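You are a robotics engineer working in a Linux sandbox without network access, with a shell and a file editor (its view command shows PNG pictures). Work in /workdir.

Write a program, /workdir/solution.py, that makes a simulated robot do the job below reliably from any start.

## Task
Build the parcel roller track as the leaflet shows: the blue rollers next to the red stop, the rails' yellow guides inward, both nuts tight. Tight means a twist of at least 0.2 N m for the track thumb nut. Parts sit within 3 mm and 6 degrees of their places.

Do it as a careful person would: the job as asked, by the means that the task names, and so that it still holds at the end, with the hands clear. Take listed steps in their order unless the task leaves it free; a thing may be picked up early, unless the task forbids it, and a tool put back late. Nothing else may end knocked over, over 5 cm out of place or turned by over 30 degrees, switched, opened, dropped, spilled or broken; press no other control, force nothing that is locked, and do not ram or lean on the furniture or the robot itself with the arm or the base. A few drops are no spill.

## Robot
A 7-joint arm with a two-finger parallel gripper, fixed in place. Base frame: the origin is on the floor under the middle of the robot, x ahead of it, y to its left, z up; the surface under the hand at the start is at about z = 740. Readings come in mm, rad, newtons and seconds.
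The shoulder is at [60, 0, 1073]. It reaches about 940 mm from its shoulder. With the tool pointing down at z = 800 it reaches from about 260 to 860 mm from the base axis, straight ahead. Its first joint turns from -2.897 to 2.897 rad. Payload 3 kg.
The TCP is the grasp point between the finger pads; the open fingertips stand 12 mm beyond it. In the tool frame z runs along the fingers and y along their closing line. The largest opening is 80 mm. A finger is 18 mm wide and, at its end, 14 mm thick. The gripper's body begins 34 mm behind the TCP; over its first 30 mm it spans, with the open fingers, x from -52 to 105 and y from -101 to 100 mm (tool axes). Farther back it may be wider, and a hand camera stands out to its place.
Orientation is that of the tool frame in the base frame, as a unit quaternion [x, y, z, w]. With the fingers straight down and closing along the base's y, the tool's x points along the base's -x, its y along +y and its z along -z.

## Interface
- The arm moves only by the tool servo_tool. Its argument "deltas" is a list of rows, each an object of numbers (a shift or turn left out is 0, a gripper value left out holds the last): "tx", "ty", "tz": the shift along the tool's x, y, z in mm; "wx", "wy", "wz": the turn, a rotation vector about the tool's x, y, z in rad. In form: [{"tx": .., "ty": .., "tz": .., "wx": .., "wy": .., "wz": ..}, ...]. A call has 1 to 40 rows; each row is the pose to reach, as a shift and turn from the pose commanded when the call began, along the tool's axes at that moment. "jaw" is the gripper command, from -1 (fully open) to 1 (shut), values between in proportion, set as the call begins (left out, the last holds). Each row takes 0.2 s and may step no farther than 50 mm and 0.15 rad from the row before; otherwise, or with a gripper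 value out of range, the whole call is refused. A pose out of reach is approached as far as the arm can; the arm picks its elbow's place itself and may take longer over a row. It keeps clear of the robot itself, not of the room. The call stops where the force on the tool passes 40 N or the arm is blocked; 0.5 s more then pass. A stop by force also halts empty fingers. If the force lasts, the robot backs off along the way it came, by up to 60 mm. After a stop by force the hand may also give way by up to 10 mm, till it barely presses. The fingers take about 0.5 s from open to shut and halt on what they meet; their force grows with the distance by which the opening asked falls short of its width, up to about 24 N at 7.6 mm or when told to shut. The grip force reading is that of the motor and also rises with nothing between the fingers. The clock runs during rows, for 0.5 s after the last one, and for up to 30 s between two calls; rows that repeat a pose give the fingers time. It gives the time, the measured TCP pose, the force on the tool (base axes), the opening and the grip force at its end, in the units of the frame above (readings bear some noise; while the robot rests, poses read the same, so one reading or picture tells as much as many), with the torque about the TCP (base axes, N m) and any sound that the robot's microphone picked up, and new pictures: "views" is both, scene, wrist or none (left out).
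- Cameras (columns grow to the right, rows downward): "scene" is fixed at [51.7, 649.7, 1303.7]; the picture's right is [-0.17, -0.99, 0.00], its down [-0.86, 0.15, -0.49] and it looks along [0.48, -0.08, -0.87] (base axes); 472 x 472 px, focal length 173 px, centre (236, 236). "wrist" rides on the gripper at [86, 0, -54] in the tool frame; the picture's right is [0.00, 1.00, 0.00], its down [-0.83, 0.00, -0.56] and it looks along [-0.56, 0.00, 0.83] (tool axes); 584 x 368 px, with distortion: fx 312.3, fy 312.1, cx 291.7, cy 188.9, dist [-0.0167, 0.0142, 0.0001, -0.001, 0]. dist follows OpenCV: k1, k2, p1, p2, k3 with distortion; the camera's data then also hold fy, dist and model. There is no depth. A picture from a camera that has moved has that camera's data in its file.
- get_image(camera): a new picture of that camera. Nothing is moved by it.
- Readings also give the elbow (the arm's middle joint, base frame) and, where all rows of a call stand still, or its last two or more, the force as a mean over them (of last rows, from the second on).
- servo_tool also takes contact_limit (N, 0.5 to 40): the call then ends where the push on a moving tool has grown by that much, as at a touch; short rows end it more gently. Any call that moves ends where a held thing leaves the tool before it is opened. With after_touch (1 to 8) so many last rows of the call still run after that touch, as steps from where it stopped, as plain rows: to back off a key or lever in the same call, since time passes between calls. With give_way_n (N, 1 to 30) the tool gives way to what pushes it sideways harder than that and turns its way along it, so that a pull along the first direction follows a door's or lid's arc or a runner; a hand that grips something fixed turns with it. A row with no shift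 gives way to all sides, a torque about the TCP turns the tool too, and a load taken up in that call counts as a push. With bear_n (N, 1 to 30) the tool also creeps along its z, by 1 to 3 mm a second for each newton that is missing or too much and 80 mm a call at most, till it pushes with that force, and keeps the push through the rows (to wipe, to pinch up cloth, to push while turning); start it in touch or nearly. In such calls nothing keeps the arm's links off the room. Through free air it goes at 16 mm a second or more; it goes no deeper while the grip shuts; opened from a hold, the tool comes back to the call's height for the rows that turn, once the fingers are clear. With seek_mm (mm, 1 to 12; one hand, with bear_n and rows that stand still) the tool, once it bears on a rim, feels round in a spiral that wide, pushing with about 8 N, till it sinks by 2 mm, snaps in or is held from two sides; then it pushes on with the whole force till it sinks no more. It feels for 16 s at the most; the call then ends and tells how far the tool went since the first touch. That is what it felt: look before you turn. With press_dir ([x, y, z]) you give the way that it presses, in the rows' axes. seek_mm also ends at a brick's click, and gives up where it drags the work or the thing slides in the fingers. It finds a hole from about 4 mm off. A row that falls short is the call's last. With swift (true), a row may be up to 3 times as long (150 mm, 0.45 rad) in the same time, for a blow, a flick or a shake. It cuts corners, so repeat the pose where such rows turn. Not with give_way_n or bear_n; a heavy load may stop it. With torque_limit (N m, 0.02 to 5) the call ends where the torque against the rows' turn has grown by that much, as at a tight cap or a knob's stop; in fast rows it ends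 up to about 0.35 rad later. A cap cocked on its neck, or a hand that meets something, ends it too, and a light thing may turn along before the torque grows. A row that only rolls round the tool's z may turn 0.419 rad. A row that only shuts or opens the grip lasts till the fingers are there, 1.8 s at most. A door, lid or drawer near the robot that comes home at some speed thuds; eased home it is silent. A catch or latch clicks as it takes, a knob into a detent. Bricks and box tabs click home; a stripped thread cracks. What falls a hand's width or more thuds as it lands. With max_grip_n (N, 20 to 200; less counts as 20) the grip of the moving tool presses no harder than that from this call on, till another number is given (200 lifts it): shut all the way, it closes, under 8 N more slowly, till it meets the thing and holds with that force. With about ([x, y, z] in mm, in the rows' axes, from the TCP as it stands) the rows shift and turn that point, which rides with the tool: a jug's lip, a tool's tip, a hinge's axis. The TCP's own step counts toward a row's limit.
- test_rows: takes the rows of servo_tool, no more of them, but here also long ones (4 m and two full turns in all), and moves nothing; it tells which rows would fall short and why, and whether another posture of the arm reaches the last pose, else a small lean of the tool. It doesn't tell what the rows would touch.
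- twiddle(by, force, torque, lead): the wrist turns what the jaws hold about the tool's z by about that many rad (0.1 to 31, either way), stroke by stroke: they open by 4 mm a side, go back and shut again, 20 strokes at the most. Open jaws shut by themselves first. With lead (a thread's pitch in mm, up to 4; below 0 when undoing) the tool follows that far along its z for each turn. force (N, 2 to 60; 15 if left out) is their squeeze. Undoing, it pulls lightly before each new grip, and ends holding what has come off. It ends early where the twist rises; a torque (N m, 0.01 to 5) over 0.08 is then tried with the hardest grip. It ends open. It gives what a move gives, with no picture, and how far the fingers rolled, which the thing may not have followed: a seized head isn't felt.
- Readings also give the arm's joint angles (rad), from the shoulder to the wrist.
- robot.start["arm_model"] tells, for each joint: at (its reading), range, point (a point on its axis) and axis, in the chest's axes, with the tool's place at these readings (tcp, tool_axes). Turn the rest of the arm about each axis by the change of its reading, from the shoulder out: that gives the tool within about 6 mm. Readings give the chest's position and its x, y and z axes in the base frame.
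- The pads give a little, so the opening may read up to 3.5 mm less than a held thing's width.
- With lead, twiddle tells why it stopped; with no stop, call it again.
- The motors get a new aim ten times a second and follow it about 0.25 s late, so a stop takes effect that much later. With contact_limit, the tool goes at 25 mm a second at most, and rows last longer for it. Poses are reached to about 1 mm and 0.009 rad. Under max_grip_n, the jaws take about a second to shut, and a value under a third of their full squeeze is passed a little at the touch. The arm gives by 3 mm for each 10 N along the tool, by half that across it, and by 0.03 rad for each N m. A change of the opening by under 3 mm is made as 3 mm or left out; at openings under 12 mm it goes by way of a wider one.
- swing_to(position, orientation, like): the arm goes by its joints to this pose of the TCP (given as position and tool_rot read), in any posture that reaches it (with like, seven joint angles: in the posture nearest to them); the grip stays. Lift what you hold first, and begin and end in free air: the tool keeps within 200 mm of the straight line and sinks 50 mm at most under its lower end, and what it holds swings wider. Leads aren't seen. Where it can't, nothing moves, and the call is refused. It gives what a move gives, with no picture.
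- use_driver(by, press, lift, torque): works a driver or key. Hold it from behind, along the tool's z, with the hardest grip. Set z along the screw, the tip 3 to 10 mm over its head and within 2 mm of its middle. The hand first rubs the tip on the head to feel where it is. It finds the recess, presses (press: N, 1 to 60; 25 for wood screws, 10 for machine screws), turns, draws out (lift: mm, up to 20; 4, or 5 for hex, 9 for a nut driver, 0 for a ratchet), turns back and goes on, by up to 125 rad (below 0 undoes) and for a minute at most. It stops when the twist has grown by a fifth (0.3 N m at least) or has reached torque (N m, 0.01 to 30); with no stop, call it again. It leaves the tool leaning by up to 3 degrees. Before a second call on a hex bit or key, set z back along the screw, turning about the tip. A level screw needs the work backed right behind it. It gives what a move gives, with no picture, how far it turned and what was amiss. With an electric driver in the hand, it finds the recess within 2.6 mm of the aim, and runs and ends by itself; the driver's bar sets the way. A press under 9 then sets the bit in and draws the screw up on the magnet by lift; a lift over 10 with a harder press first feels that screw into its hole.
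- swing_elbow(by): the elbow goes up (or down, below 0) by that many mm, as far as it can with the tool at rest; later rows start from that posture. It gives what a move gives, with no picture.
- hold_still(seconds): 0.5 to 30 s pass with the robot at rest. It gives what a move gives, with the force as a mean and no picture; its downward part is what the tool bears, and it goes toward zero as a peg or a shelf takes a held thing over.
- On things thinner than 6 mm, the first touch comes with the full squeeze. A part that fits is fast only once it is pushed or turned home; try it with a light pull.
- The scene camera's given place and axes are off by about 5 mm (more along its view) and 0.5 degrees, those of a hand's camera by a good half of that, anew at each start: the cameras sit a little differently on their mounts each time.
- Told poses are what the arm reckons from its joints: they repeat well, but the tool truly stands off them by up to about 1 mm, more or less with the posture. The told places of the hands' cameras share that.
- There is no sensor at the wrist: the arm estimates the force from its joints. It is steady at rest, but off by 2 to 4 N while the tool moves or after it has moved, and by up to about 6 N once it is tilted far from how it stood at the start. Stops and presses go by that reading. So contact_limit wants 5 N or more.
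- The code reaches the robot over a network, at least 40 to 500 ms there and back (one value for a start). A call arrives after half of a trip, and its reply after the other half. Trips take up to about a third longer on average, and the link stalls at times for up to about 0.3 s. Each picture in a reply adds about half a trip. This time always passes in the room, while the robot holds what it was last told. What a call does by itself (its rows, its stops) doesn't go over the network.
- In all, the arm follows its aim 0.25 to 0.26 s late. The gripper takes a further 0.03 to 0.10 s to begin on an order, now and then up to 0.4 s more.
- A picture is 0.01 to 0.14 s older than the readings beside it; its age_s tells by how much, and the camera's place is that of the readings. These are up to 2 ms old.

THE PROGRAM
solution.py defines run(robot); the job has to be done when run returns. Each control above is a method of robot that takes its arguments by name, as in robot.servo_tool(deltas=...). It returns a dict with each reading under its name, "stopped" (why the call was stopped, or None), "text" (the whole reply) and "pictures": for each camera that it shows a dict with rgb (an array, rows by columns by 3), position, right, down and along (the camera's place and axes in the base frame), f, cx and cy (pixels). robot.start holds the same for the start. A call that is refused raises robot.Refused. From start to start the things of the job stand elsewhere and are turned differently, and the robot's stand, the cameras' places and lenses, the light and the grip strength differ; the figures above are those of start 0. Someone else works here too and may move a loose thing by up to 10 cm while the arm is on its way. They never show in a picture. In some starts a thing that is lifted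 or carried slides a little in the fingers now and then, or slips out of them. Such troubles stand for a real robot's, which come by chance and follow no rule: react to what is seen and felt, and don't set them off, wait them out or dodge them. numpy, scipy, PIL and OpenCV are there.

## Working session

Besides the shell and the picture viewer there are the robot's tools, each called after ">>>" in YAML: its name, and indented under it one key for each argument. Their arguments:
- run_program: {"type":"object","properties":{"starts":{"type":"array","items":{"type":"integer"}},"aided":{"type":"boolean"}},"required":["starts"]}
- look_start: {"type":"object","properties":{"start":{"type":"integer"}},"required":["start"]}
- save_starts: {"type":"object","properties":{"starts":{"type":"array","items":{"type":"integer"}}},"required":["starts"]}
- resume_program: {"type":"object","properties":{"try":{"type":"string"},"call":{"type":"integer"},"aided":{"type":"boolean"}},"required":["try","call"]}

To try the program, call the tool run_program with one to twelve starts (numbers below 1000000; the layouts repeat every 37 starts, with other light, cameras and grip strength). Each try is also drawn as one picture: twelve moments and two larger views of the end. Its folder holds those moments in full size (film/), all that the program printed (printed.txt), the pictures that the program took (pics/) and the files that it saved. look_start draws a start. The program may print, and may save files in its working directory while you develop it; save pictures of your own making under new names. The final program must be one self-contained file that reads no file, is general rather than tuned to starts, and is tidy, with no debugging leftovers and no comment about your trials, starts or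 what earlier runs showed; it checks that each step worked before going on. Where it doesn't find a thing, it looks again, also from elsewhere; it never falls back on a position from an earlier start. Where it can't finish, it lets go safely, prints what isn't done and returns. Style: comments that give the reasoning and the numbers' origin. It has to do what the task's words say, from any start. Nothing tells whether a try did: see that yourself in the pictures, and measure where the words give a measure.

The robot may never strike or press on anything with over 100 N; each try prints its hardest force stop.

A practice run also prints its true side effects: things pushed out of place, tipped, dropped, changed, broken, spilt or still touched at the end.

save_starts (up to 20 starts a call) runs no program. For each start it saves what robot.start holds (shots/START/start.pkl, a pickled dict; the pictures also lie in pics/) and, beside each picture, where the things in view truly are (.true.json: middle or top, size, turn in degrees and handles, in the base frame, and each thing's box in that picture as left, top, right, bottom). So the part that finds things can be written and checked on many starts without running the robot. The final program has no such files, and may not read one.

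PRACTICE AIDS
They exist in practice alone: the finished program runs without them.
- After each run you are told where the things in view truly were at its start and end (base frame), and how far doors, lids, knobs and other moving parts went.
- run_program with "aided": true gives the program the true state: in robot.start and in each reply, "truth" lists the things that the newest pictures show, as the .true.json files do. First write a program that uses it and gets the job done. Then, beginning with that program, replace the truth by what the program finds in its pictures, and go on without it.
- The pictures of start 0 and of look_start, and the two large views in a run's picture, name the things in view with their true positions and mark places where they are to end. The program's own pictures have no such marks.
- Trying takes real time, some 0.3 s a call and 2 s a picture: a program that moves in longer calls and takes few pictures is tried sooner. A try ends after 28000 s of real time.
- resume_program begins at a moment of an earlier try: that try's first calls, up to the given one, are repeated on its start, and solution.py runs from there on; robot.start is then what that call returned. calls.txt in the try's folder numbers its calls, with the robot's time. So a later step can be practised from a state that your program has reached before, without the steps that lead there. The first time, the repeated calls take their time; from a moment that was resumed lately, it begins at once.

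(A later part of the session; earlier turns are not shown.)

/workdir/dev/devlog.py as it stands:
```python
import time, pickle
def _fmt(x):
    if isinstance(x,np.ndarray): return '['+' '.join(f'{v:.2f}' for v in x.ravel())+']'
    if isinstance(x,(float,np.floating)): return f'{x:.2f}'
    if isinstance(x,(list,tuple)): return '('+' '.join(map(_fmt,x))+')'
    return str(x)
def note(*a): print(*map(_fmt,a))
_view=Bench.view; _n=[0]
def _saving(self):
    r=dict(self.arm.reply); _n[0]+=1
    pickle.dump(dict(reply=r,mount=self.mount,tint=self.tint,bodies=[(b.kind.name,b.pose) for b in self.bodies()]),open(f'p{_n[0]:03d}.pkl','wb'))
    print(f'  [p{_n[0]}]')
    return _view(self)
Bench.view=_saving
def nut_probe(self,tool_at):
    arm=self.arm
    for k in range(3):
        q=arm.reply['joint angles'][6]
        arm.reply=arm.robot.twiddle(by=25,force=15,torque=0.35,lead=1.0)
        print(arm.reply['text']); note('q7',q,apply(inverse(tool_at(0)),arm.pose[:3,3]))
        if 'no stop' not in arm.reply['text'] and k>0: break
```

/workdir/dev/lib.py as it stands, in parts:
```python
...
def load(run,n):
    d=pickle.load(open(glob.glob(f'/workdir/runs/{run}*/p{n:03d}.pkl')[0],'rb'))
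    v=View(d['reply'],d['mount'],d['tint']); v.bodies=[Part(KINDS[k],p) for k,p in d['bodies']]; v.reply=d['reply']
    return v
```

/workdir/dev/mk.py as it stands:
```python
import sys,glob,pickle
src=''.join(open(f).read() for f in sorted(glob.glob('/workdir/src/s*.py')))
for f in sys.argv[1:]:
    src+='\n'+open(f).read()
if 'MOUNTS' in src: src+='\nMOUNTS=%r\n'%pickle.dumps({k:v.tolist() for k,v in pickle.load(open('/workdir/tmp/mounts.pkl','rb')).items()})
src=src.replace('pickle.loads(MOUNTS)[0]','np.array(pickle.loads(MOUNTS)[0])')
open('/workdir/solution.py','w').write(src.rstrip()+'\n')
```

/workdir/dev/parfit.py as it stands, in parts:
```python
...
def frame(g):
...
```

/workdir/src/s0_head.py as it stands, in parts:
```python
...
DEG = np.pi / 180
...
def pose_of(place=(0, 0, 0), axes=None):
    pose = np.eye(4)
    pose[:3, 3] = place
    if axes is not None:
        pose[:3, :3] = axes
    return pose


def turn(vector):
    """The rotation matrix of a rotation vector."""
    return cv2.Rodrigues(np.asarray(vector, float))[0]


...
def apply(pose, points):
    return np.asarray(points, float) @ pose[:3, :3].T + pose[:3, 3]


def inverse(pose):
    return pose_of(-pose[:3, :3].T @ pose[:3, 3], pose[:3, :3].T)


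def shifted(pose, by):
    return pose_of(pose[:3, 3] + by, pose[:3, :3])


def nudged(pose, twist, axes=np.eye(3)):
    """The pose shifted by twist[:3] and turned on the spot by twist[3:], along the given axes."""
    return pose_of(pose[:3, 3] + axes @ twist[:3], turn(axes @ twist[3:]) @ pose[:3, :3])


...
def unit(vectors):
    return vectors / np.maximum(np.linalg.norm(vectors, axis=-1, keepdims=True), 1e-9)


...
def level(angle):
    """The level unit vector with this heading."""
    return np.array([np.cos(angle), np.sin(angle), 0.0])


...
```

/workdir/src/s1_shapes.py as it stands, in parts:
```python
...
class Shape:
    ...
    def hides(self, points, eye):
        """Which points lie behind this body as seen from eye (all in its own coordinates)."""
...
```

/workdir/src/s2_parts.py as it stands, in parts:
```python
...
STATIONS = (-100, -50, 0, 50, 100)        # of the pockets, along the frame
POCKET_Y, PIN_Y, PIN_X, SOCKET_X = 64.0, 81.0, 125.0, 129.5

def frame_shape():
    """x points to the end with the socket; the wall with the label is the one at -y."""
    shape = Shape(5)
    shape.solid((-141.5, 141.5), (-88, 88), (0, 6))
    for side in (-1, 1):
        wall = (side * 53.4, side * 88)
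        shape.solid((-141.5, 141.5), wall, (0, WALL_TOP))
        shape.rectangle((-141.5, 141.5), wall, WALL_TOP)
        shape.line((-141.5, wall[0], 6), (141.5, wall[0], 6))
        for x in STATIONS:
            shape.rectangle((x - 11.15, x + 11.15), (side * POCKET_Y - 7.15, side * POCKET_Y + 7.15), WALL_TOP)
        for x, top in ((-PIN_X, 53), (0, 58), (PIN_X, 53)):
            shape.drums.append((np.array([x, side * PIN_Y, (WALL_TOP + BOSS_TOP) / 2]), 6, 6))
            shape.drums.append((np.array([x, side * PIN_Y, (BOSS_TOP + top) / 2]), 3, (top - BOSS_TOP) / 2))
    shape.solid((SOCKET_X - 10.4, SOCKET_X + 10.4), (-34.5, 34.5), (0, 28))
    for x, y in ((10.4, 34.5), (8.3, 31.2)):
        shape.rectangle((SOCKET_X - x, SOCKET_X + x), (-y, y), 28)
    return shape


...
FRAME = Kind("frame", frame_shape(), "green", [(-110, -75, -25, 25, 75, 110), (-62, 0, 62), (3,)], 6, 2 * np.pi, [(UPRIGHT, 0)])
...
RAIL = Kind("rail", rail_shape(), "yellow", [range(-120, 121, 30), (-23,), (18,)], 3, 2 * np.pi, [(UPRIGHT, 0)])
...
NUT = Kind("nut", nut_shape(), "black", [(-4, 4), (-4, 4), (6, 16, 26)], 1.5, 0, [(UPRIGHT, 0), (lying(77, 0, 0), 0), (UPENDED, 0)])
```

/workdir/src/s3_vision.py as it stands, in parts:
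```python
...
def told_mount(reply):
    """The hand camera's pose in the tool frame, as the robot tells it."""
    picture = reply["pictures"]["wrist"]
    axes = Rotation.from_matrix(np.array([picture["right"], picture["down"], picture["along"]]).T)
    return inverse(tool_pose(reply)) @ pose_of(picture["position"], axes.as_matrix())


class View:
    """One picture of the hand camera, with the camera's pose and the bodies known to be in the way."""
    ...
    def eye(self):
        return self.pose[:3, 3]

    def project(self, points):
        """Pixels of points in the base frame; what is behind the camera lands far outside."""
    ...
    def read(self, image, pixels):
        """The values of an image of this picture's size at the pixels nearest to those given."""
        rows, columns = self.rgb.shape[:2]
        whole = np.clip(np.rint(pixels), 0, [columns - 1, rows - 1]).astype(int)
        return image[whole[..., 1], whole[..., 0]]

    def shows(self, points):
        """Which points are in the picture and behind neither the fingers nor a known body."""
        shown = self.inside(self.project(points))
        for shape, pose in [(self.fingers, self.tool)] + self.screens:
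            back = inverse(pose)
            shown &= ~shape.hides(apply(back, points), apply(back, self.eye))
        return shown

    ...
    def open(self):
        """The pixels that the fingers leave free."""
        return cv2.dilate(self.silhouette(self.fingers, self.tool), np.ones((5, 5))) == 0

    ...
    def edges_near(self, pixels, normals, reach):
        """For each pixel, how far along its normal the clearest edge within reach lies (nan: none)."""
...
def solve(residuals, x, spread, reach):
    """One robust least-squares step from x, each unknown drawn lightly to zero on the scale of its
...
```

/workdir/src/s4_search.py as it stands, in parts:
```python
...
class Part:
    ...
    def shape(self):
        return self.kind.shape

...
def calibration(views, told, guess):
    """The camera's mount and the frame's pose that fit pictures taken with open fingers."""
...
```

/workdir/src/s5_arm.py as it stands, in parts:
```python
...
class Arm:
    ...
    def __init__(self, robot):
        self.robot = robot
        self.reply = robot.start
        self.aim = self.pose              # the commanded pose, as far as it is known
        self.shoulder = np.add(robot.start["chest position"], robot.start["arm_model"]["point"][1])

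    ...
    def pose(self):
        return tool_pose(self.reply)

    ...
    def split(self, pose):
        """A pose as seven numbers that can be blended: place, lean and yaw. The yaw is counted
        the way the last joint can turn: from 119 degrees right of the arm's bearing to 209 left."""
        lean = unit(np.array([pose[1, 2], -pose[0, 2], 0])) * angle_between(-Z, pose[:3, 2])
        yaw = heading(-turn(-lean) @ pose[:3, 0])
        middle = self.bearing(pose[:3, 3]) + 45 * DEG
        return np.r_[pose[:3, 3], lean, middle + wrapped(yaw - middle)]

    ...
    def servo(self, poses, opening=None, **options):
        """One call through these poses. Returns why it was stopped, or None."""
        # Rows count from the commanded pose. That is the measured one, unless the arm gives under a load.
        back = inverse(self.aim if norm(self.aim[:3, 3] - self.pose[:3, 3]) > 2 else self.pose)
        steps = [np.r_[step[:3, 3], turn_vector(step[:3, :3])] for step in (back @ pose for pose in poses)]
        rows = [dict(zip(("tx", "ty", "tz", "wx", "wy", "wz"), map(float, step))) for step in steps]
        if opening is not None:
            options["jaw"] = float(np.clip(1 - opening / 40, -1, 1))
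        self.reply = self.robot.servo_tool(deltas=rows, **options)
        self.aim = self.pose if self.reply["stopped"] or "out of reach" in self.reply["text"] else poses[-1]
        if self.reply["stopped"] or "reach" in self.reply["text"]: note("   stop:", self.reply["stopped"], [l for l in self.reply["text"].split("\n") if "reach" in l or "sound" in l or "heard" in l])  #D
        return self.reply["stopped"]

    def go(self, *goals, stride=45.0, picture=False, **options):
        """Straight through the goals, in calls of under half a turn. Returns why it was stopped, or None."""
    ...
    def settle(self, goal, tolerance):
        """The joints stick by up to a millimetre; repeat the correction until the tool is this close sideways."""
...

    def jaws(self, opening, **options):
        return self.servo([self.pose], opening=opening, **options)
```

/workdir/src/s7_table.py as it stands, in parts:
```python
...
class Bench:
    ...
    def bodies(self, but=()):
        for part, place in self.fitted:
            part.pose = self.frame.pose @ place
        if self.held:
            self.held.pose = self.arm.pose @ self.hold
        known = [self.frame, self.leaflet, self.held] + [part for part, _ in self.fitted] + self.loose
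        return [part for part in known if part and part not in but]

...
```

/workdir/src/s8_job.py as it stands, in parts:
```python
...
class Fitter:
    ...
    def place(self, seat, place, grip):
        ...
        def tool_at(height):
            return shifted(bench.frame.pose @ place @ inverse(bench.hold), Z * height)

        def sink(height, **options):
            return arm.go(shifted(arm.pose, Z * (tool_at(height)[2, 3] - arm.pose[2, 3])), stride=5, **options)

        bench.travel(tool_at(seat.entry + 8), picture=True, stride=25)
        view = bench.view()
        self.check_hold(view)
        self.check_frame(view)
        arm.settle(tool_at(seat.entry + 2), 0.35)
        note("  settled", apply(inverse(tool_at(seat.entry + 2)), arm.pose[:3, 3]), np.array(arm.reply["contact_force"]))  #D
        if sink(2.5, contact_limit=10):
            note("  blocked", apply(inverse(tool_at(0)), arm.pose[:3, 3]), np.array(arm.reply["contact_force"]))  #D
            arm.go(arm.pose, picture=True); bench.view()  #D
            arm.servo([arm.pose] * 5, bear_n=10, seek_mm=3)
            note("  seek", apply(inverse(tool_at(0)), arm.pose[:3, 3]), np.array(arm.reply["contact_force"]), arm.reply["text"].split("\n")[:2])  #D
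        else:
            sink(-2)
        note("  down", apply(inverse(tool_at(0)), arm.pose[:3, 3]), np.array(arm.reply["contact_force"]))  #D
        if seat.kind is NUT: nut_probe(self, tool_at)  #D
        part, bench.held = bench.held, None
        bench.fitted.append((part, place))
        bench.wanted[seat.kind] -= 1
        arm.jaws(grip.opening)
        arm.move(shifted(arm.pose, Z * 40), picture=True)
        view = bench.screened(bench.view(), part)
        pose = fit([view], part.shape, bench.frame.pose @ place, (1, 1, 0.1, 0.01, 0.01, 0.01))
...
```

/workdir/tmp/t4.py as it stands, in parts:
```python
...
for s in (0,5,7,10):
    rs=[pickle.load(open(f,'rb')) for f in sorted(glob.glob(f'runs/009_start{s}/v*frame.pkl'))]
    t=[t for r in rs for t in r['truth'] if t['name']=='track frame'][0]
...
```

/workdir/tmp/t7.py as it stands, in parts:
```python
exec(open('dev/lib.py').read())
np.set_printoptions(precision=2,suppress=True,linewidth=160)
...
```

View /workdir/tmp/m.png

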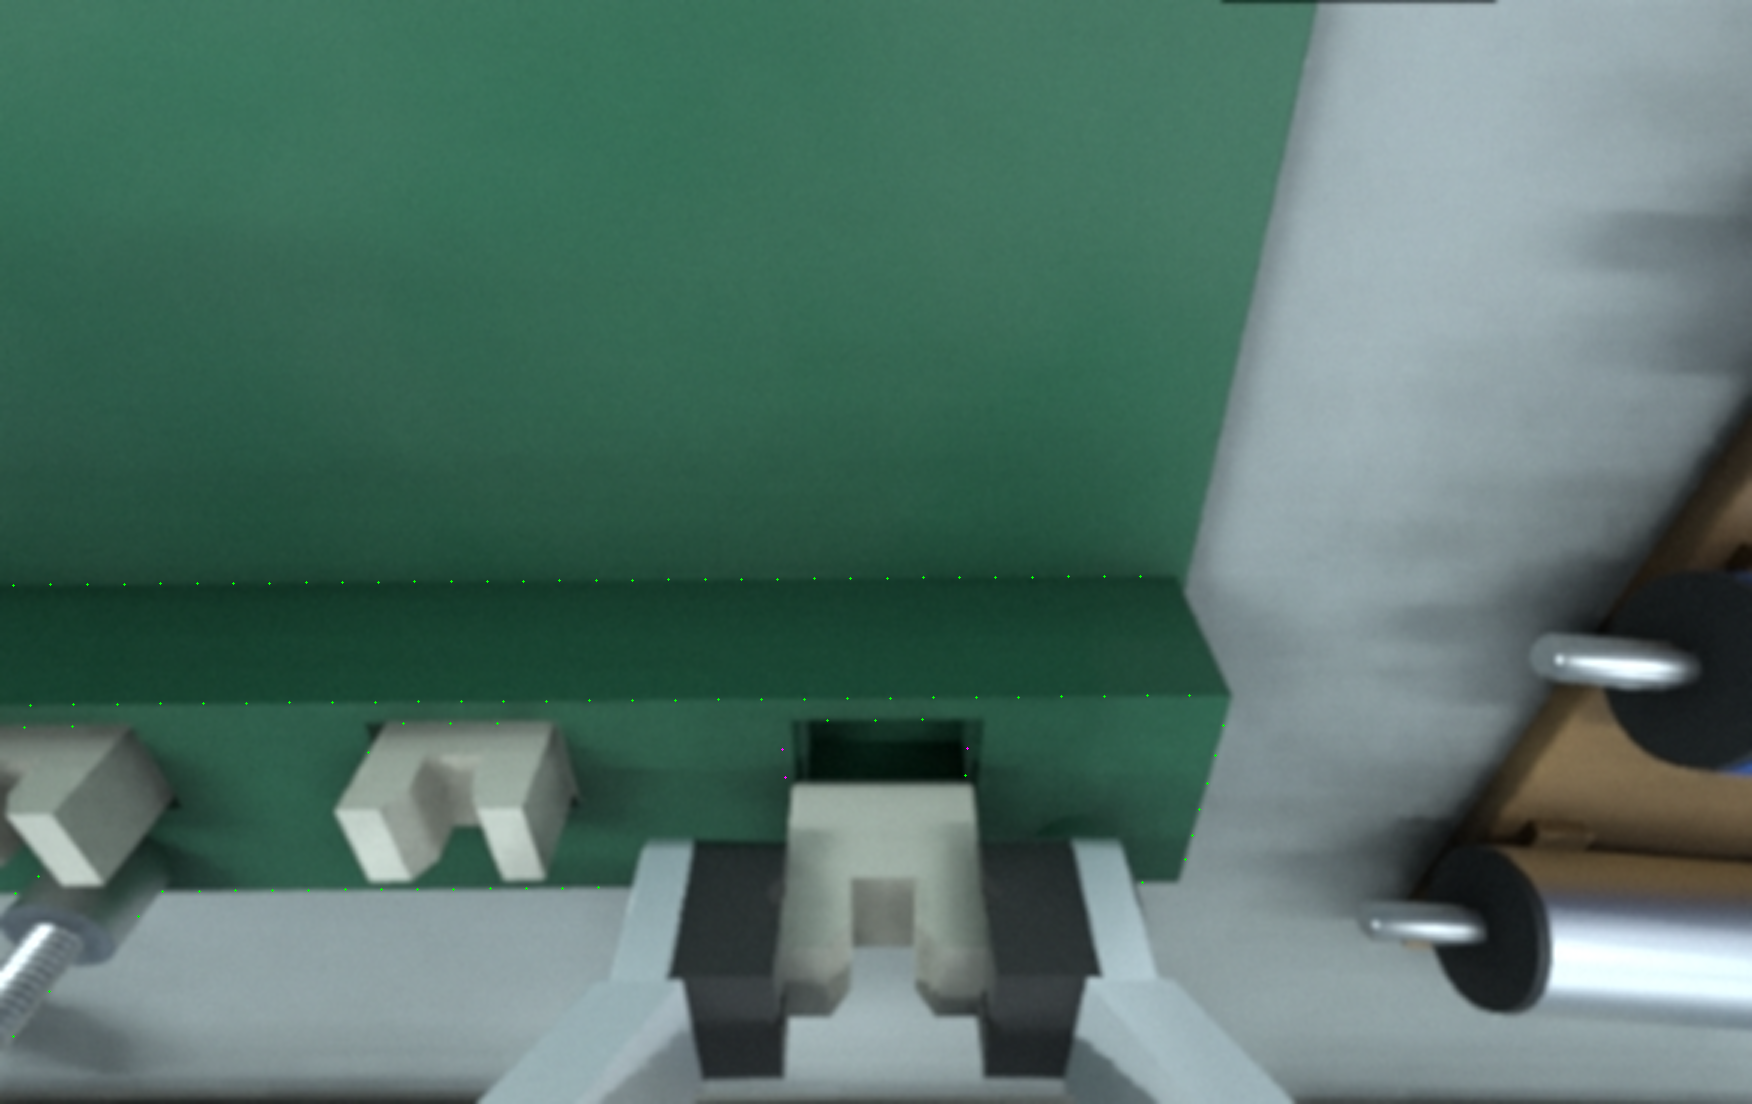

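```bash
cd /workdir; cat > tmp/recal.py <<'E'
exec(open('dev/lib.py').read())
out={}
for s in (0,5,7,10):
    rs=[pickle.load(open(f,'rb')) for f in sorted(glob.glob(f'runs/009_start{s}/v*frame.pkl'))]
    t=[t for r in rs for t in r['truth'] if t['name']=='track frame'][0]
    F=pose_of((t['centre'][0],t['centre'][1],740),turn(Z*t['yaw']*DEG))
    told=told_mount(rs[0]); vs=[View(r,told) for r in rs]
    out[s]=calibration(vs,told,F)
pickle.dump(out,open('tmp/cal2.pkl','wb')); pickle.dump({s:m for s,(m,f) in out.items()},open('tmp/mounts.pkl','wb'))
E
python tmp/recal.py; cat > tmp/t8.py <<'E'
exec(open('dev/lib.py').read())
np.set_printoptions(precision=2,suppress=True,linewidth=160)
C=pickle.load(open('tmp/cal2.pkl','rb'))
names='xlo xhi yin yout pl pw py pitch sx sl sw il iw sz fz pinx piny rb rp zb zp zs'.split()
g0=np.array([-140,141.5,53.4,88,11.15,7.15,64,50,129.5,10.4,34.5,8.3,31.2,28,6,125,81,6,3,42,53,58.])
def make(g):
    xlo,xhi,yin,yout,pl,pw,py,pitch,sx,sl,sw,il,iw,sz,fz,pinx,piny,rb,rp,zb,zp,zs=g
    L=[]  # (a,b,n)
    def line(a,b,n): L.extend([(np.array(a)+(np.array(b)-a)*t,unit(np.array(b,float)-a)) for t in (np.arange(n)+1)/(n+1)])
    def rect(x,y,z,nx,ny):
        for k in (0,1): line((x[0],y[k],z),(x[1],y[k],z),nx); line((x[k],y[0],z),(x[k],y[1],z),ny)
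    for k in(-1,1):
        rect((xlo,xhi),(k*yin,k*yout),30,40,8); line((xlo,k*yin,fz),(xhi,k*yin,fz),40)
        for i in range(-2,3): rect((i*pitch-pl,i*pitch+pl),(k*py-pw,k*py+pw),30,5,5)
        for x,top in((-pinx,zp),(0,zs),(pinx,zp)):
            for a in np.arange(12)*np.pi/6:
                L.append((np.array([x,k*piny,zb])+rb*level(a),level(a+np.pi/2)))
    line((xlo,-yin,fz),(xlo,yin,fz),15)
    rect((sx-sl,sx+sl),(-sw,sw),sz,4,12); rect((sx-il,sx+il),(-iw,iw),sz,4,12)
    return np.array([p for p,t in L]),np.array([t for p,t in L])
V=[]
for s in C:
    for f in sorted(glob.glob(f'runs/009_start{s}/v*frame.pkl')): V.append([View(pickle.load(open(f,'rb')),C[s][0]),C[s][1]])
for run,ns in (('015',(2,3,4,5,16,17,19,20,22,23,25,26)),('016',(16,17,22,23,25,26,28,30))):
    for n in ns:
        v=load(run,n); v.pose=v.tool@C[0][0]; v.screens=[(b.shape,b.pose) for b in v.bodies[1:]]; V.append([v,C[0][1]])
g=g0.copy()
for it,reach in enumerate((4,3,2,1.5,1,1,1)):
    P,T=make(g); D=np.array([(make(g+1e-3*e)[0]-P)/1e-3 for e in np.eye(len(g))])
    H=np.eye(len(g))*0.1; b=np.zeros(len(g)); allr=[]
    for e in V:
        v,F=e; ok=v.shows(apply(F,P))&~FRAME.shape.hides(P+(0,0,0.4),apply(inverse(F),v.eye))
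        p,t=P[ok],T[ok]; px=v.project(apply(F,p)); al=unit(v.project(apply(F,p+.2*t))-px); n=np.c_[-al[:,1],al[:,0]]
        off=v.edges_near(px,n,reach); f=np.isfinite(off); p,px,n,off=p[f],px[f],n[f],off[f]
        Jp=np.array([((v.project(apply(nudged(F,1e-3*e6*[1,1,1,.003,.003,.003]),p))-px)*n).sum(1)/1e-3 for e6 in np.eye(6)]).T
        Jg=np.array([((v.project(apply(F,p+1e-3*d[ok][f]))-px)*n).sum(1)/1e-3 for d in D]).T
        w=1/(1+(off/(reach/2))**2); A=Jp.T@(w[:,None]*Jp)+np.eye(6)*2; B=Jp.T@(w[:,None]*Jg); r=Jp.T@(w*off)
        H+=Jg.T@(w[:,None]*Jg)-B.T@np.linalg.solve(A,B); b+=Jg.T@(w*off)-B.T@np.linalg.solve(A,r)
        e.append((A,B,r)); allr.append(off)
    dg=np.linalg.solve(H,b); g+=dg
    for e in V:
        A,B,r=e.pop(); e[1]=nudged(e[1],np.linalg.solve(A,r-B@dg)*[1,1,1,.003,.003,.003])
    print(it,np.median(abs(np.concatenate(allr))).round(3))
print({n:round(float(x),2) for n,x in zip(names,g)})
E
python tmp/t8.py
```

```text
0 0.322
1 0.209
2 0.187
3 0.165
4 0.148
5 0.137
6 0.133
{'xlo': -140.38, 'xhi': 140.05, 'yin': 53.4, 'yout': 88.05, 'pl': 11.2, 'pw': 7.19, 'py': 64.02, 'pitch': 50.04, 'sx': 129.54, 'sl': 10.44, 'sw': 34.47, 'il': 8.43, 'iw': 31.38, 'sz': 28.06, 'fz': 6.26, 'pinx': 125.13, 'piny': 80.05, 'rb': 6.19, 'rp': 3.0, 'zb': 41.97, 'zp': 53.0, 'zs': 58.0}
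```

```bash
cd /workdir; sed -i 's/141\.5/140.2/g; s/64.0, 81.0, 125.0/64.0, 80.0, 125.0/; s/(8.3, 31.2)/(8.4, 31.4)/; s/11\.15/11.2/g; s/7\.15/7.2/g' src/s2_parts.py src/s7_table.py; python - <<'E'
p='src/s5_arm.py'; s=open(p).read()
s=s.replace('''        self.aim = self.pose              # the commanded pose, as far as it is known
''','')
a=s.index('        # Rows count from the commanded pose.'); b=s.index('        steps = [np.r_')
s=s[:a]+'''        back = inverse(self.pose)         # rows count from the commanded pose: the same, unless the tool presses
'''+s[b:]
s=s.replace('''        self.aim = self.pose if self.reply["stopped"] or "out of reach" in self.reply["text"] else poses[-1]
''','')
s=s.replace('''    def jaws(self, opening, **options):''','''    def press(self, height):
        """Aims the tool straight down at this height. The arm gives by 0.3 mm a newton, so where
        something is in the way it stays above; returns by how much, and takes the load off again."""
        self.go(shifted(self.pose, Z * (height - self.pose[2, 3])), stride=5)
        short = self.pose[2, 3] - height
        note("  press", short, np.array(self.reply["contact_force"]))  #D
        if short > 0.7 and not self.reply["stopped"]:
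            self.go(shifted(self.pose, Z * short))
        return short

    def jaws(self, opening, **options):''')
open(p,'w').write(s)
p='src/s8_job.py'; s=open(p).read()
s=s.replace("            sink(-2)\n","            arm.press(tool_at(-2)[2, 3])\n")
s=s.replace("arm.settle(tool_at(seat.entry + 2), 0.35)","arm.settle(tool_at(seat.entry + 2), 0.35 if seat.kind in (RAIL, NUT) else 0.55)")
open(p,'w').write(s)
E
python dev/mk.py dev/devlog.py
```

```text
(no output)
```

>>> run_program:
  starts: [1,2,3,4]

```text
start 1: the program ran to its end; ended at 801 s after 299 calls; force stops 0; side effects: none; picture: runs/017_start1/film.png
truly, at the start (base frame, mm): track frame middle [355.0, 606.0, 769.0], turned -59.0 degrees; bearing block middle [342.0, 328.0, 751.0], turned -40.0 degrees; bearing block middle [511.0, 256.0, 751.0], turned -70.0 degrees; bearing block middle [391.0, 358.0, 751.0], turned -33.0 degrees; bearing block middle [411.0, 313.0, 751.0], turned -62.0 degrees; bearing block middle [414.0, 213.0, 751.0], turned -30.0 degrees; bearing block middle [425.0, 367.0, 751.0], turned -43.0 degrees; bearing block middle [457.0, 321.0, 751.0], turned -48.0 degrees; bearing block middle [577.0, 389.0, 751.0], turned -62.0 degrees; bearing block middle [434.0, 410.0, 751.0], turned -42.0 degrees; steel roller middle [99.0, 757.0, 759.0], turned 32.0 degrees; steel roller middle [146.0, 786.0, 759.0], turned 32.0 degrees; steel roller middle [242.0, 845.0, 759.0], turned 32.0 degrees; blue brake roller middle [51.0, 727.0, 759.0], turned 32.0 degrees; blue brake roller middle [194.0, 816.0, 759.0], turned 32.0 degrees; guide rail middle [201.0, 424.0, 751.0], turned -42.0 degrees
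truly, at the end (base frame, mm): track frame middle [355.0, 606.0, 769.0], turned -59.0 degrees; bearing block middle [410.0, 639.0, 771.0], turned -58.0 degrees; bearing block middle [461.0, 554.0, 771.0], turned -59.0 degrees; bearing block middle [436.0, 596.0, 771.0], turned -59.0 degrees; steel roller middle [303.0, 692.0, 777.0], turned -59.0 degrees; steel roller middle [330.0, 649.0, 777.0], turned -59.0 degrees; steel roller middle [355.0, 606.0, 777.0], turned 121.0 degrees; blue brake roller middle [381.0, 563.0, 777.0], turned -59.0 degrees; blue brake roller middle [406.0, 521.0, 777.0], turned -59.0 degrees; guide rail middle [294.0, 569.0, 793.0], turned 121.0 degrees; guide rail middle [417.0, 643.0, 793.0], turned -59.0 degrees; red end stop middle [421.0, 495.0, 777.0], turned 121.0 degrees; track thumb nut middle [286.0, 565.0, 803.0], turned -72.0 degrees; ribbed board middle [144.0, 785.0, 745.0], turned -58.0 degrees; track leaflet middle [574.0, 767.0, 873.0], turned -48.0 degrees
1, 1202.8]
chest position: [0.2, -0.0, 1072.9]
chest axes: [[1.0, 0.0, 0.0], [0.0, 1.0, 0.0], [0.0, 0.0, 1.0]]
fingers rolled: 17.104
strokes: 6
q7 0.47 [1.04 1.06 -5.25]
time_s: 655.2
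position: [423.0, 647.4, 825.2]
tool_rot: [0.423, 0.906, -0.008, 0.001]
contact_force: [-1.1, -1.6, -0.3]
mean force: [-0.8, -1.27, -0.15]
moment: [0.15, 0.0, -0.13]
width: 39.4
grasp_force: 0.0
joint angles: [1.134, 0.923, -0.103, 1.297, 0.099, 0.942, 1.887]
elbow: [195.0, 269.9, 1198.0]
chest position: [0.2, -0.0, 1072.9]
chest axes: [[1.0, 0.0, 0.0], [0.0, 1.0, 0.0], [0.0, 0.0, 1.0]]
fingers rolled: 15.708
strokes: 6
q7 1.86 [0.00 0.88 -2.94]
  [p91]
  placed [0.14 -0.21 0.27] (0.82 94)
near nut 657.20 72
  plan cost 0.87 [503.61 435.11 756.00] width 27 lean 0.00 yaws (-44 -37) room 10.10
  [p92]
  hover [-0.46 0.04 0.00] 1.71 ()
  shut 25.50 35.10 [0.85 0.65 -0.20]
  [p93]
  in hand [0.30 -0.00 -1.36] across [-0.54 -0.01 -0.68] [-0.02 1.11 0.00] 0.74 0.41
  frame [-0.95 0.19 -0.08] -0.23 (0.84 95)
  settled [0.31 0.07 -0.17] [-0.30 0.60 -0.30]
   stop: stopped in row 3: the force on the tool changed by as much as was asked; the commanded pose now lies on the row's line, as far along as the tool got ()
  blocked [-0.35 -0.51 -6.47] [-0.10 -0.20 1.40]
  [p94]
   stop: stopped in row 5: it sank and bears again, or is held from two sides; the commanded pose is now the measured one ()
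  seek [-0.30 -0.60 -6.47] [0.50 0.80 0.60] (time_s: 677.8 position: [285.0, 564.1, 825.5])
  down [-0.30 -0.60 -6.47] [0.50 0.80 0.60]
time_s: 739.4
position: [286.2, 564.5, 822.9]
tool_rot: [0.501, 0.866, 0.003, 0.005]
contact_force: [-0.3, -0.4, -0.2]
mean force: [-0.37, -0.47, 0.02]
moment: [-0.09, -0.01, -0.14]
width: 39.8
grasp_force: 0.0
joint angles: [1.468, 0.567, -0.278, 1.991, 0.243, 0.609, 2.082]
elbow: [107.2, 233.1, 1297.0]
chest position: [0.2, -0.0, 1072.9]
chest axes: [[1.0, 0.0, 0.0], [0.0, 1.0, 0.0], [0.0, 0.0, 1.0]]
fingers rolled: 17.279
strokes: 7
q7 0.78 [-1.50 -0.87 -3.85]
time_s: 798.9
position: [286.0, 565.3, 820.1]
tool_rot: [0.504, 0.863, -0.005, -0.001]
contact_force: [0.4, 0.6, 1.0]
mean force: [-0.05, 0.41, 0.93]
moment: [-0.19, 0.06, -0.04]
width: 40.8
grasp_force: 0.0
joint angles: [1.473, 0.581, -0.284, 1.976, 0.271, 0.63, 2.07]
elbow: [106.1, 235.9, 1294.0]
chest position: [0.2, -0.0, 1072.9]
chest axes: [[1.0, 0.0, 0.0], [0.0, 1.0, 0.0], [0.0, 0.0, 1.0]]
fingers rolled: 15.708
strokes: 6
q7 2.08 [-1.71 -0.08 -1.05]
  [p95]
  placed [1.12 -0.56 0.36] (0.82 94)

start 2: the program ran to its end; ended at 808 s after 272 calls; force stops 0; side effects: none; picture: runs/017_start2/film.png
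truly, at the start (base frame, mm): track frame middle [384.0, 609.0, 769.0], turned -42.0 degrees; bearing block middle [366.0, 309.0, 751.0], turned -51.0 degrees; bearing block middle [307.0, 348.0, 751.0], turned -58.0 degrees; bearing block middle [544.0, 267.0, 751.0], turned -71.0 degrees; bearing block middle [360.0, 391.0, 751.0], turned -45.0 degrees; bearing block middle [401.0, 330.0, 751.0], turned -43.0 degrees; bearing block middle [425.0, 301.0, 751.0], turned -49.0 degrees; bearing block middle [519.0, 459.0, 751.0], turned -70.0 degrees; bearing block middle [432.0, 349.0, 751.0], turned -80.0 degrees; bearing block middle [560.0, 375.0, 751.0], turned -53.0 degrees; bearing block middle [517.0, 405.0, 751.0], turned -54.0 degrees; steel roller middle [33.0, 677.0, 759.0], turned 56.0 degrees; steel roller middle [64.0, 724.0, 759.0], turned 56.0 degrees; steel roller middle [127.0, 816.0, 759.0], turned 56.0 degrees; blue brake roller middle [1.0, 631.0, 759.0], turned 56.0 degrees; blue brake roller middle [96.0, 770.0, 759.0], turned 56.0 degrees
truly, at the end (base frame, mm): track frame middle [384.0, 608.0, 769.0], turned -42.0 degrees; bearing block middle [464.0, 622.0, 771.0], turned -42.0 degrees; bearing block middle [500.0, 588.0, 771.0], turned -43.0 degrees; bearing block middle [426.0, 655.0, 771.0], turned -42.0 degrees; steel roller middle [32.0, 677.0, 759.0], turned 56.0 degrees; steel roller middle [64.0, 724.0, 759.0], turned 56.0 degrees; steel roller middle [127.0, 816.0, 759.0], turned 56.0 degrees; blue brake roller middle [421.0, 574.0, 777.0], turned -43.0 degrees; blue brake roller middle [458.0, 541.0, 777.0], turned -42.0 degrees; guide rail middle [335.0, 556.0, 793.0], turned 138.0 degrees; guide rail middle [433.0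, 661.0, 793.0], turned -42.0 degrees; red end stop middle [488.0, 422.0, 747.0], turned 95.0 degrees; track thumb nut middle [330.0, 549.0, 802.0], turned 11.0 degrees; track thumb nut middle [437.0, 667.0, 802.0], turned 70.0 degrees; track leaflet middle [613.0, 698.0, 873.0], turned -45.0 degrees; ribbed board middle [64.0, 723.0, 745.0], turned -34.0 degrees
1, 1164.9]
chest position: [-0.0, 0.1, 1072.9]
chest axes: [[1.0, 0.0, 0.0], [0.0, 1.0, 0.0], [0.0, 0.0, 1.0]]
fingers rolled: 17.279
strokes: 7
q7 0.36 [-1.07 1.07 -3.75]
time_s: 647.5
position: [438.3, 667.3, 819.1]
tool_rot: [0.366, 0.931, -0.005, -0.001]
contact_force: [-1.0, 0.6, -1.9]
mean force: [-0.88, 0.58, -1.81]
moment: [-0.07, 0.06, 0.01]
width: 39.7
grasp_force: 0.1
joint angles: [1.105, 1.033, -0.08, 1.108, 0.082, 1.014, 1.768]
elbow: [207.0, 277.2, 1164.2]
chest position: [-0.0, 0.1, 1072.9]
chest axes: [[1.0, 0.0, 0.0], [0.0, 1.0, 0.0], [0.0, 0.0, 1.0]]
fingers rolled: 18.85
strokes: 7
q7 1.77 [0.02 -0.02 -0.26]
  [p101]
  placed [-0.34 -0.17 0.00] (0.76 92)
near nut 649.60 94
  plan cost 0.71 [558.05 483.09 756.00] width 27 lean 0.00 yaws (16 -16) room 21.30
  [p102]
  hover [-0.54 0.13 0.00] 1.47 ()
  shut 25.70 19.80 [-0.19 0.23 1.10]
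  [p103]
  in hand [0.28 0.13 -0.89] across [-0.32 0.13 -0.39] [0.28 0.69 -0.00] 0.77 0.64
  frame [-0.64 -0.07 -0.34] -0.07 (0.75 134)
  settled [-0.74 0.20 -0.25] [0.60 0.90 -0.80]
   stop: stopped in row 3: the force on the tool changed by as much as was asked; the commanded pose now lies on the row's line, as far along as the tool got ()
  blocked [-0.08 0.12 -6.35] [-1.10 0.70 0.70]
  [p104]
   stop: stopped in row 5: it sank and bears again, or is held from two sides; the commanded pose is now the measured one ()
  seek [-0.00 0.05 -6.26] [-0.20 0.70 -1.30] (time_s: 678.0 position: [330.1, 548.8, 824.8])
  down [-0.00 0.05 -6.26] [-0.20 0.70 -1.30]
time_s: 737.5
position: [330.0, 549.0, 823.2]
tool_rot: [0.603, 0.798, 0.006, -0.008]
contact_force: [-1.2, 1.1, 0.0]
mean force: [-1.0, 0.79, 0.45]
moment: [-0.19, 0.05, 0.0]
width: 40.6
grasp_force: 0.0
joint angles: [1.609, 0.628, -0.506, 1.967, 0.51, 0.654, 2.072]
elbow: [90.9, 246.0, 1286.1]
chest position: [-0.0, 0.1, 1072.9]
chest axes: [[1.0, 0.0, 0.0], [0.0, 1.0, 0.0], [0.0, 0.0, 1.0]]
fingers rolled: 17.802
strokes: 7
q7 0.43 [-0.07 0.26 -4.65]
time_s: 806.0
position: [330.0, 548.4, 822.1]
tool_rot: [0.534, 0.846, 0.007, -0.007]
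contact_force: [-0.1, -1.3, -2.0]
mean force: [-0.51, -1.28, -1.36]
moment: [0.01, 0.08, 0.02]
width: 39.7
grasp_force: 0.1
joint angles: [1.351, 0.567, -0.237, 1.988, 0.246, 0.597, 2.072]
elbow: [131.0, 227.9, 1296.0]
chest position: [-0.0, 0.1, 1072.9]
chest axes: [[1.0, 0.0, 0.0], [0.0, 1.0, 0.0], [0.0, 0.0, 1.0]]
fingers rolled: 18.675
strokes: 7
q7 2.07 [0.38 -0.15 -3.56]
  [p105]
  placed [0.06 -0.87 0.11] (0.86 91)

start 3: the program ran to its end; ended at 826 s after 285 calls; force stops 0; side effects: none; picture: runs/017_start3/film.png
truly, at the start (base frame, mm): track frame middle [348.0, 604.0, 769.0], turned -53.0 degrees; bearing block middle [346.0, 315.0, 751.0], turned -62.0 degrees; bearing block middle [389.0, 266.0, 751.0], turned -62.0 degrees; bearing block middle [397.0, 203.0, 751.0], turned -56.0 degrees; bearing block middle [373.0, 343.0, 751.0], turned -68.0 degrees; bearing block middle [393.0, 307.0, 751.0], turned -41.0 degrees; bearing block middle [454.0, 288.0, 751.0], turned -42.0 degrees; bearing block middle [520.0, 414.0, 751.0], turned -56.0 degrees; bearing block middle [399.0, 383.0, 751.0], turned -80.0 degrees; bearing block middle [448.0, 352.0, 751.0], turned -32.0 degrees; bearing block middle [457.0, 400.0, 751.0], turned -37.0 degrees; steel roller middle [22.0, 697.0, 759.0], turned 42.0 degrees; steel roller middle [64.0, 735.0, 759.0], turned 42.0 degrees; steel roller middle [147.0, 810.0, 759.0], turned 42.0 degrees; blue brake roller middle [-19.0, 659.0, 759.0], turned 42.0 degrees; blue brake roller middle [105.0, 772.0, 759.0], turned 42.0 degrees
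truly, at the end (base frame, mm): track frame middle [347.0, 604.0, 769.0], turned -53.0 degrees; bearing block middle [370.0, 682.0, 771.0], turned -53.0 degrees; bearing block middle [399.0, 642.0, 771.0], turned -54.0 degrees; bearing block middle [428.0, 602.0, 771.0], turned -54.0 degrees; bearing block middle [459.0, 561.0, 771.0], turned -53.0 degrees; steel roller middle [23.0, 697.0, 759.0], turned 42.0 degrees; steel roller middle [64.0, 735.0, 759.0], turned 42.0 degrees; steel roller middle [147.0, 810.0, 759.0], turned 42.0 degrees; blue brake roller middle [378.0, 564.0, 777.0], turned -54.0 degrees; blue brake roller middle [407.0, 524.0, 777.0], turned -54.0 degrees; guide rail middle [405.0, 646.0, 793.0], turned -53.0 degrees; guide rail middle [291.0, 561.0, 793.0], turned 127.0 degrees; red end stop middle [425.0, 500.0, 777.0], turned -54.0 degrees; track thumb nut middle [412.0, 651.0, 803.0], turned -150.0 degrees; track thumb nut middle [283.0, 556.0, 803.0], turned -12.0 degrees; ribbed board middle [64.0, 735.0, 745.0], turned -48.0 degrees
  settled [0.07 -0.18 -0.07] [-0.20 -1.50 -0.50]
  press 4.47 [-1.10 2.20 7.00]
  down [-1.57 0.98 -2.46] [0.90 5.60 0.20]
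time_s: 617.0
position: [412.4, 651.6, 823.3]
tool_rot: [0.455, 0.891, -0.002, 0.001]
contact_force: [-1.3, -2.0, 0.3]
mean force: [-1.3, -1.96, 0.27]
moment: [0.17, -0.01, 0.12]
width: 40.9
grasp_force: 0.1
joint angles: [1.175, 0.915, -0.136, 1.325, 0.133, 0.913, 1.955]
elbow: [185.9, 273.0, 1201.0]
chest position: [-0.0, 0.1, 1073.2]
chest axes: [[1.0, 0.0, 0.0], [0.0, 1.0, 0.0], [0.0, 0.0, 1.0]]
fingers rolled: 17.279
strokes: 7
q7 0.46 [-2.13 1.43 -0.56]
time_s: 676.4
position: [412.4, 650.9, 822.5]
tool_rot: [0.456, 0.89, -0.002, 0.0]
contact_force: [-1.4, -1.3, 0.7]
mean force: [-1.45, -1.28, 0.71]
moment: [0.05, -0.01, 0.14]
width: 40.9
grasp_force: 0.1
joint angles: [1.155, 0.913, -0.11, 1.326, 0.112, 0.911, 1.965]
elbow: [189.0, 270.9, 1200.9]
chest position: [-0.0, 0.1, 1073.2]
chest axes: [[1.0, 0.0, 0.0], [0.0, 1.0, 0.0], [0.0, 0.0, 1.0]]
fingers rolled: 15.708
strokes: 6
q7 1.96 [-1.70 0.87 0.24]
  [p95]
  placed [-2.92 1.25 0.02] (0.68 92)
near nut 678.80 82
  plan cost 2.71 [673.65 506.76 756.00] width 27 lean 15.00 yaws (5 -17) room 20.81
  [p96]
  hover [-0.12 0.09 0.00] 1.84 ()
  shut 25.50 33.00 [-0.02 0.27 0.03]
  [p97]
  in hand [1.39 0.00 -1.72] across [-0.26 -0.01 -0.30] [-0.14 -1.70 0.14] 0.89 0.82
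  frame [-0.55 1.28 -3.46] 0.03 (0.69 121)
  settled [0.05 0.74 0.13] [-1.30 -1.60 0.50]
  press 8.17 [-4.40 -9.80 23.20]
  down [-1.22 0.46 -6.05] [-2.40 -3.50 6.10]
time_s: 765.1
position: [283.0, 555.1, 821.9]
tool_rot: [0.564, 0.817, 0.118, 0.01]
contact_force: [-1.9, -2.3, -0.3]
mean force: [-1.94, -2.15, -0.72]
moment: [0.13, -0.07, 0.22]
width: 40.9
grasp_force: 0.1
joint angles: [1.693, 0.557, -0.443, 2.168, 0.48, 0.276, 2.091]
elbow: [67.0, 232.9, 1302.1]
chest position: [0.0, -0.1, 1072.9]
chest axes: [[1.0, 0.0, 0.0], [0.0, 1.0, 0.0], [0.0, 0.0, 1.0]]
fingers rolled: 14.661
strokes: 8
q7 0.62 [-1.09 0.67 -2.28]
time_s: 824.1
position: [282.3, 555.1, 818.7]
tool_rot: [0.57, 0.813, 0.123, 0.01]
contact_force: [-0.9, -2.7, 0.1]
mean force: [-1.03, -2.94, 0.03]
moment: [0.19, -0.05, 0.25]
width: 42.0
grasp_force: 0.1
joint angles: [1.696, 0.565, -0.442, 2.169, 0.503, 0.255, 2.093]
elbow: [66.0, 234.9, 1299.9]
chest position: [0.0, -0.1, 1072.9]
chest axes: [[1.0, 0.0, 0.0], [0.0, 1.0, 0.0], [0.0, 0.0, 1.0]]
fingers rolled: 15.708
strokes: 6
q7 2.09 [0.06 1.23 0.74]
  [p98]
  placed [0.15 -0.46 0.36] (0.77 90)

start 4: the program ran to its end; ended at 742 s after 295 calls; force stops 0; side effects: none; picture: runs/017_start4/film.png
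truly, at the start (base frame, mm): track frame middle [313.0, 596.0, 769.0], turned -43.0 degrees; bearing block middle [322.0, 308.0, 751.0], turned -20.0 degrees; bearing block middle [344.0, 250.0, 751.0], turned -24.0 degrees; bearing block middle [447.0, 210.0, 751.0], turned -9.0 degrees; bearing block middle [366.0, 333.0, 751.0], turned -66.0 degrees; bearing block middle [272.0, 315.0, 751.0], turned -27.0 degrees; bearing block middle [565.0, 281.0, 751.0], turned -67.0 degrees; bearing block middle [383.0, 384.0, 751.0], turned -74.0 degrees; bearing block middle [530.0, 346.0, 751.0], turned -19.0 degrees; bearing block middle [436.0, 395.0, 751.0], turned -65.0 degrees; bearing block middle [454.0, 443.0, 751.0], turned -25.0 degrees; steel roller middle [35.0, 653.0, 759.0], turned 52.0 degrees; steel roller middle [69.0, 697.0, 759.0], turned 52.0 degrees; steel roller middle [138.0, 786.0, 759.0], turned 52.0 degrees; blue brake roller middle [1.0, 608.0, 759.0], turned 52.0 degrees; blue brake roller middle [104.0, 741.0, 759.0], turned 52.0 degrees
truly, at the end (base frame, mm): track frame middle [313.0, 595.0, 769.0], turned -43.0 degrees; bearing block middle [430.0, 574.0, 771.0], turned -43.0 degrees; bearing block middle [357.0, 642.0, 771.0], turned -43.0 degrees; bearing block middle [394.0, 608.0, 771.0], turned -43.0 degrees; steel roller middle [240.0, 663.0, 777.0], turned -43.0 degrees; steel roller middle [312.0, 595.0, 777.0], turned -43.0 degrees; steel roller middle [277.0, 629.0, 777.0], turned -43.0 degrees; blue brake roller middle [350.0, 561.0, 777.0], turned -43.0 degrees; blue brake roller middle [387.0, 527.0, 777.0], turned -43.0 degrees; guide rail middle [263.0, 543.0, 793.0], turned 137.0 degrees; guide rail middle [243.0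, 483.0, 751.0], turned -45.0 degrees; red end stop middle [409.0, 507.0, 777.0], turned 137.0 degrees; track thumb nut middle [259.0, 537.0, 803.0], turned -151.0 degrees; ribbed board middle [69.0, 696.0, 745.0], turned -38.0 degrees; track leaflet middle [580.0, 705.0, 873.0], turned -40.0 degrees
72.1, 268.0, 1222.0]
chest position: [-0.0, -0.1, 1073.1]
chest axes: [[1.0, 0.0, 0.0], [0.0, 1.0, 0.0], [0.0, 0.0, 1.0]]
fingers rolled: 17.628
strokes: 7
q7 0.20 [0.27 -0.25 -2.75]
time_s: 585.5
position: [367.3, 653.8, 817.9]
tool_rot: [0.416, 0.909, -0.001, 0.002]
contact_force: [-0.1, -1.0, 0.4]
mean force: [-0.25, -1.07, 0.42]
moment: [0.07, -0.02, 0.1]
width: 41.0
grasp_force: 0.1
joint angles: [1.203, 0.859, -0.089, 1.44, 0.086, 0.85, 1.946]
elbow: [172.0, 270.1, 1218.0]
chest position: [-0.0, -0.1, 1073.1]
chest axes: [[1.0, 0.0, 0.0], [0.0, 1.0, 0.0], [0.0, 0.0, 1.0]]
fingers rolled: 15.708
strokes: 6
q7 1.93 [0.32 -0.34 1.45]
  [p71]
  placed [1.00 -0.70 0.22] (0.66 94)
near nut 587.70 50
  plan cost 0.69 [622.96 379.53 756.00] width 27 lean 0.00 yaws (-4 -23) room 23.00
  [p72]
  hover [0.18 0.10 0.00] 1.66 ()
  shut 25.40 40.40 [0.22 0.09 0.20]
  [p73]
  in hand [0.93 0.10 -0.85] across [-0.05 0.07 -0.06] [-0.02 0.80 0.00] 0.75 0.55
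  frame [0.44 0.00 -0.12] 0.08 (0.79 85)
  settled [-0.24 -0.07 0.10] [0.40 -0.70 0.90]
   stop: stopped in row 3: the force on the tool changed by as much as was asked; the commanded pose now lies on the row's line, as far along as the tool got ()
  blocked [-0.30 0.43 -6.20] [0.50 -1.60 2.10]
  [p74]
   stop: stopped in row 5: it sank and bears again, or is held from two sides; the commanded pose is now the measured one ()
  seek [-0.23 0.50 -6.20] [0.30 -0.40 0.30] (time_s: 617.9 position: [258.2, 536.5, 825.8])
  down [-0.23 0.50 -6.20] [0.30 -0.40 0.30]
time_s: 679.4
position: [258.5, 536.2, 824.0]
tool_rot: [0.529, 0.848, 0.005, -0.005]
contact_force: [-0.6, -1.1, -0.3]
mean force: [-0.79, -0.89, -0.42]
moment: [0.08, -0.18, 0.09]
width: 39.6
grasp_force: 0.1
joint angles: [1.625, 0.506, -0.394, 2.131, 0.375, 0.559, 2.072]
elbow: [79.9, 221.1, 1312.9]
chest position: [-0.0, -0.1, 1073.1]
chest axes: [[1.0, 0.0, 0.0], [0.0, 1.0, 0.0], [0.0, 0.0, 1.0]]
fingers rolled: 17.628
strokes: 7
q7 0.57 [-0.19 0.08 -4.40]
time_s: 739.6
position: [257.7, 536.7, 821.0]
tool_rot: [0.535, 0.845, 0.004, -0.004]
contact_force: [2.3, -3.2, -0.1]
mean force: [2.33, -3.23, -0.19]
moment: [0.27, 0.15, 0.09]
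width: 40.7
grasp_force: 0.1
joint angles: [1.641, 0.517, -0.407, 2.128, 0.389, 0.559, 2.079]
elbow: [77.3, 224.1, 1309.9]
chest position: [-0.0, -0.1, 1073.1]
chest axes: [[1.0, 0.0, 0.0], [0.0, 1.0, 0.0], [0.0, 0.0, 1.0]]
fingers rolled: 15.708
strokes: 6
q7 2.07 [0.04 1.00 -1.40]
  [p75]
  placed [0.23 -0.81 0.21] (0.85 90)
```

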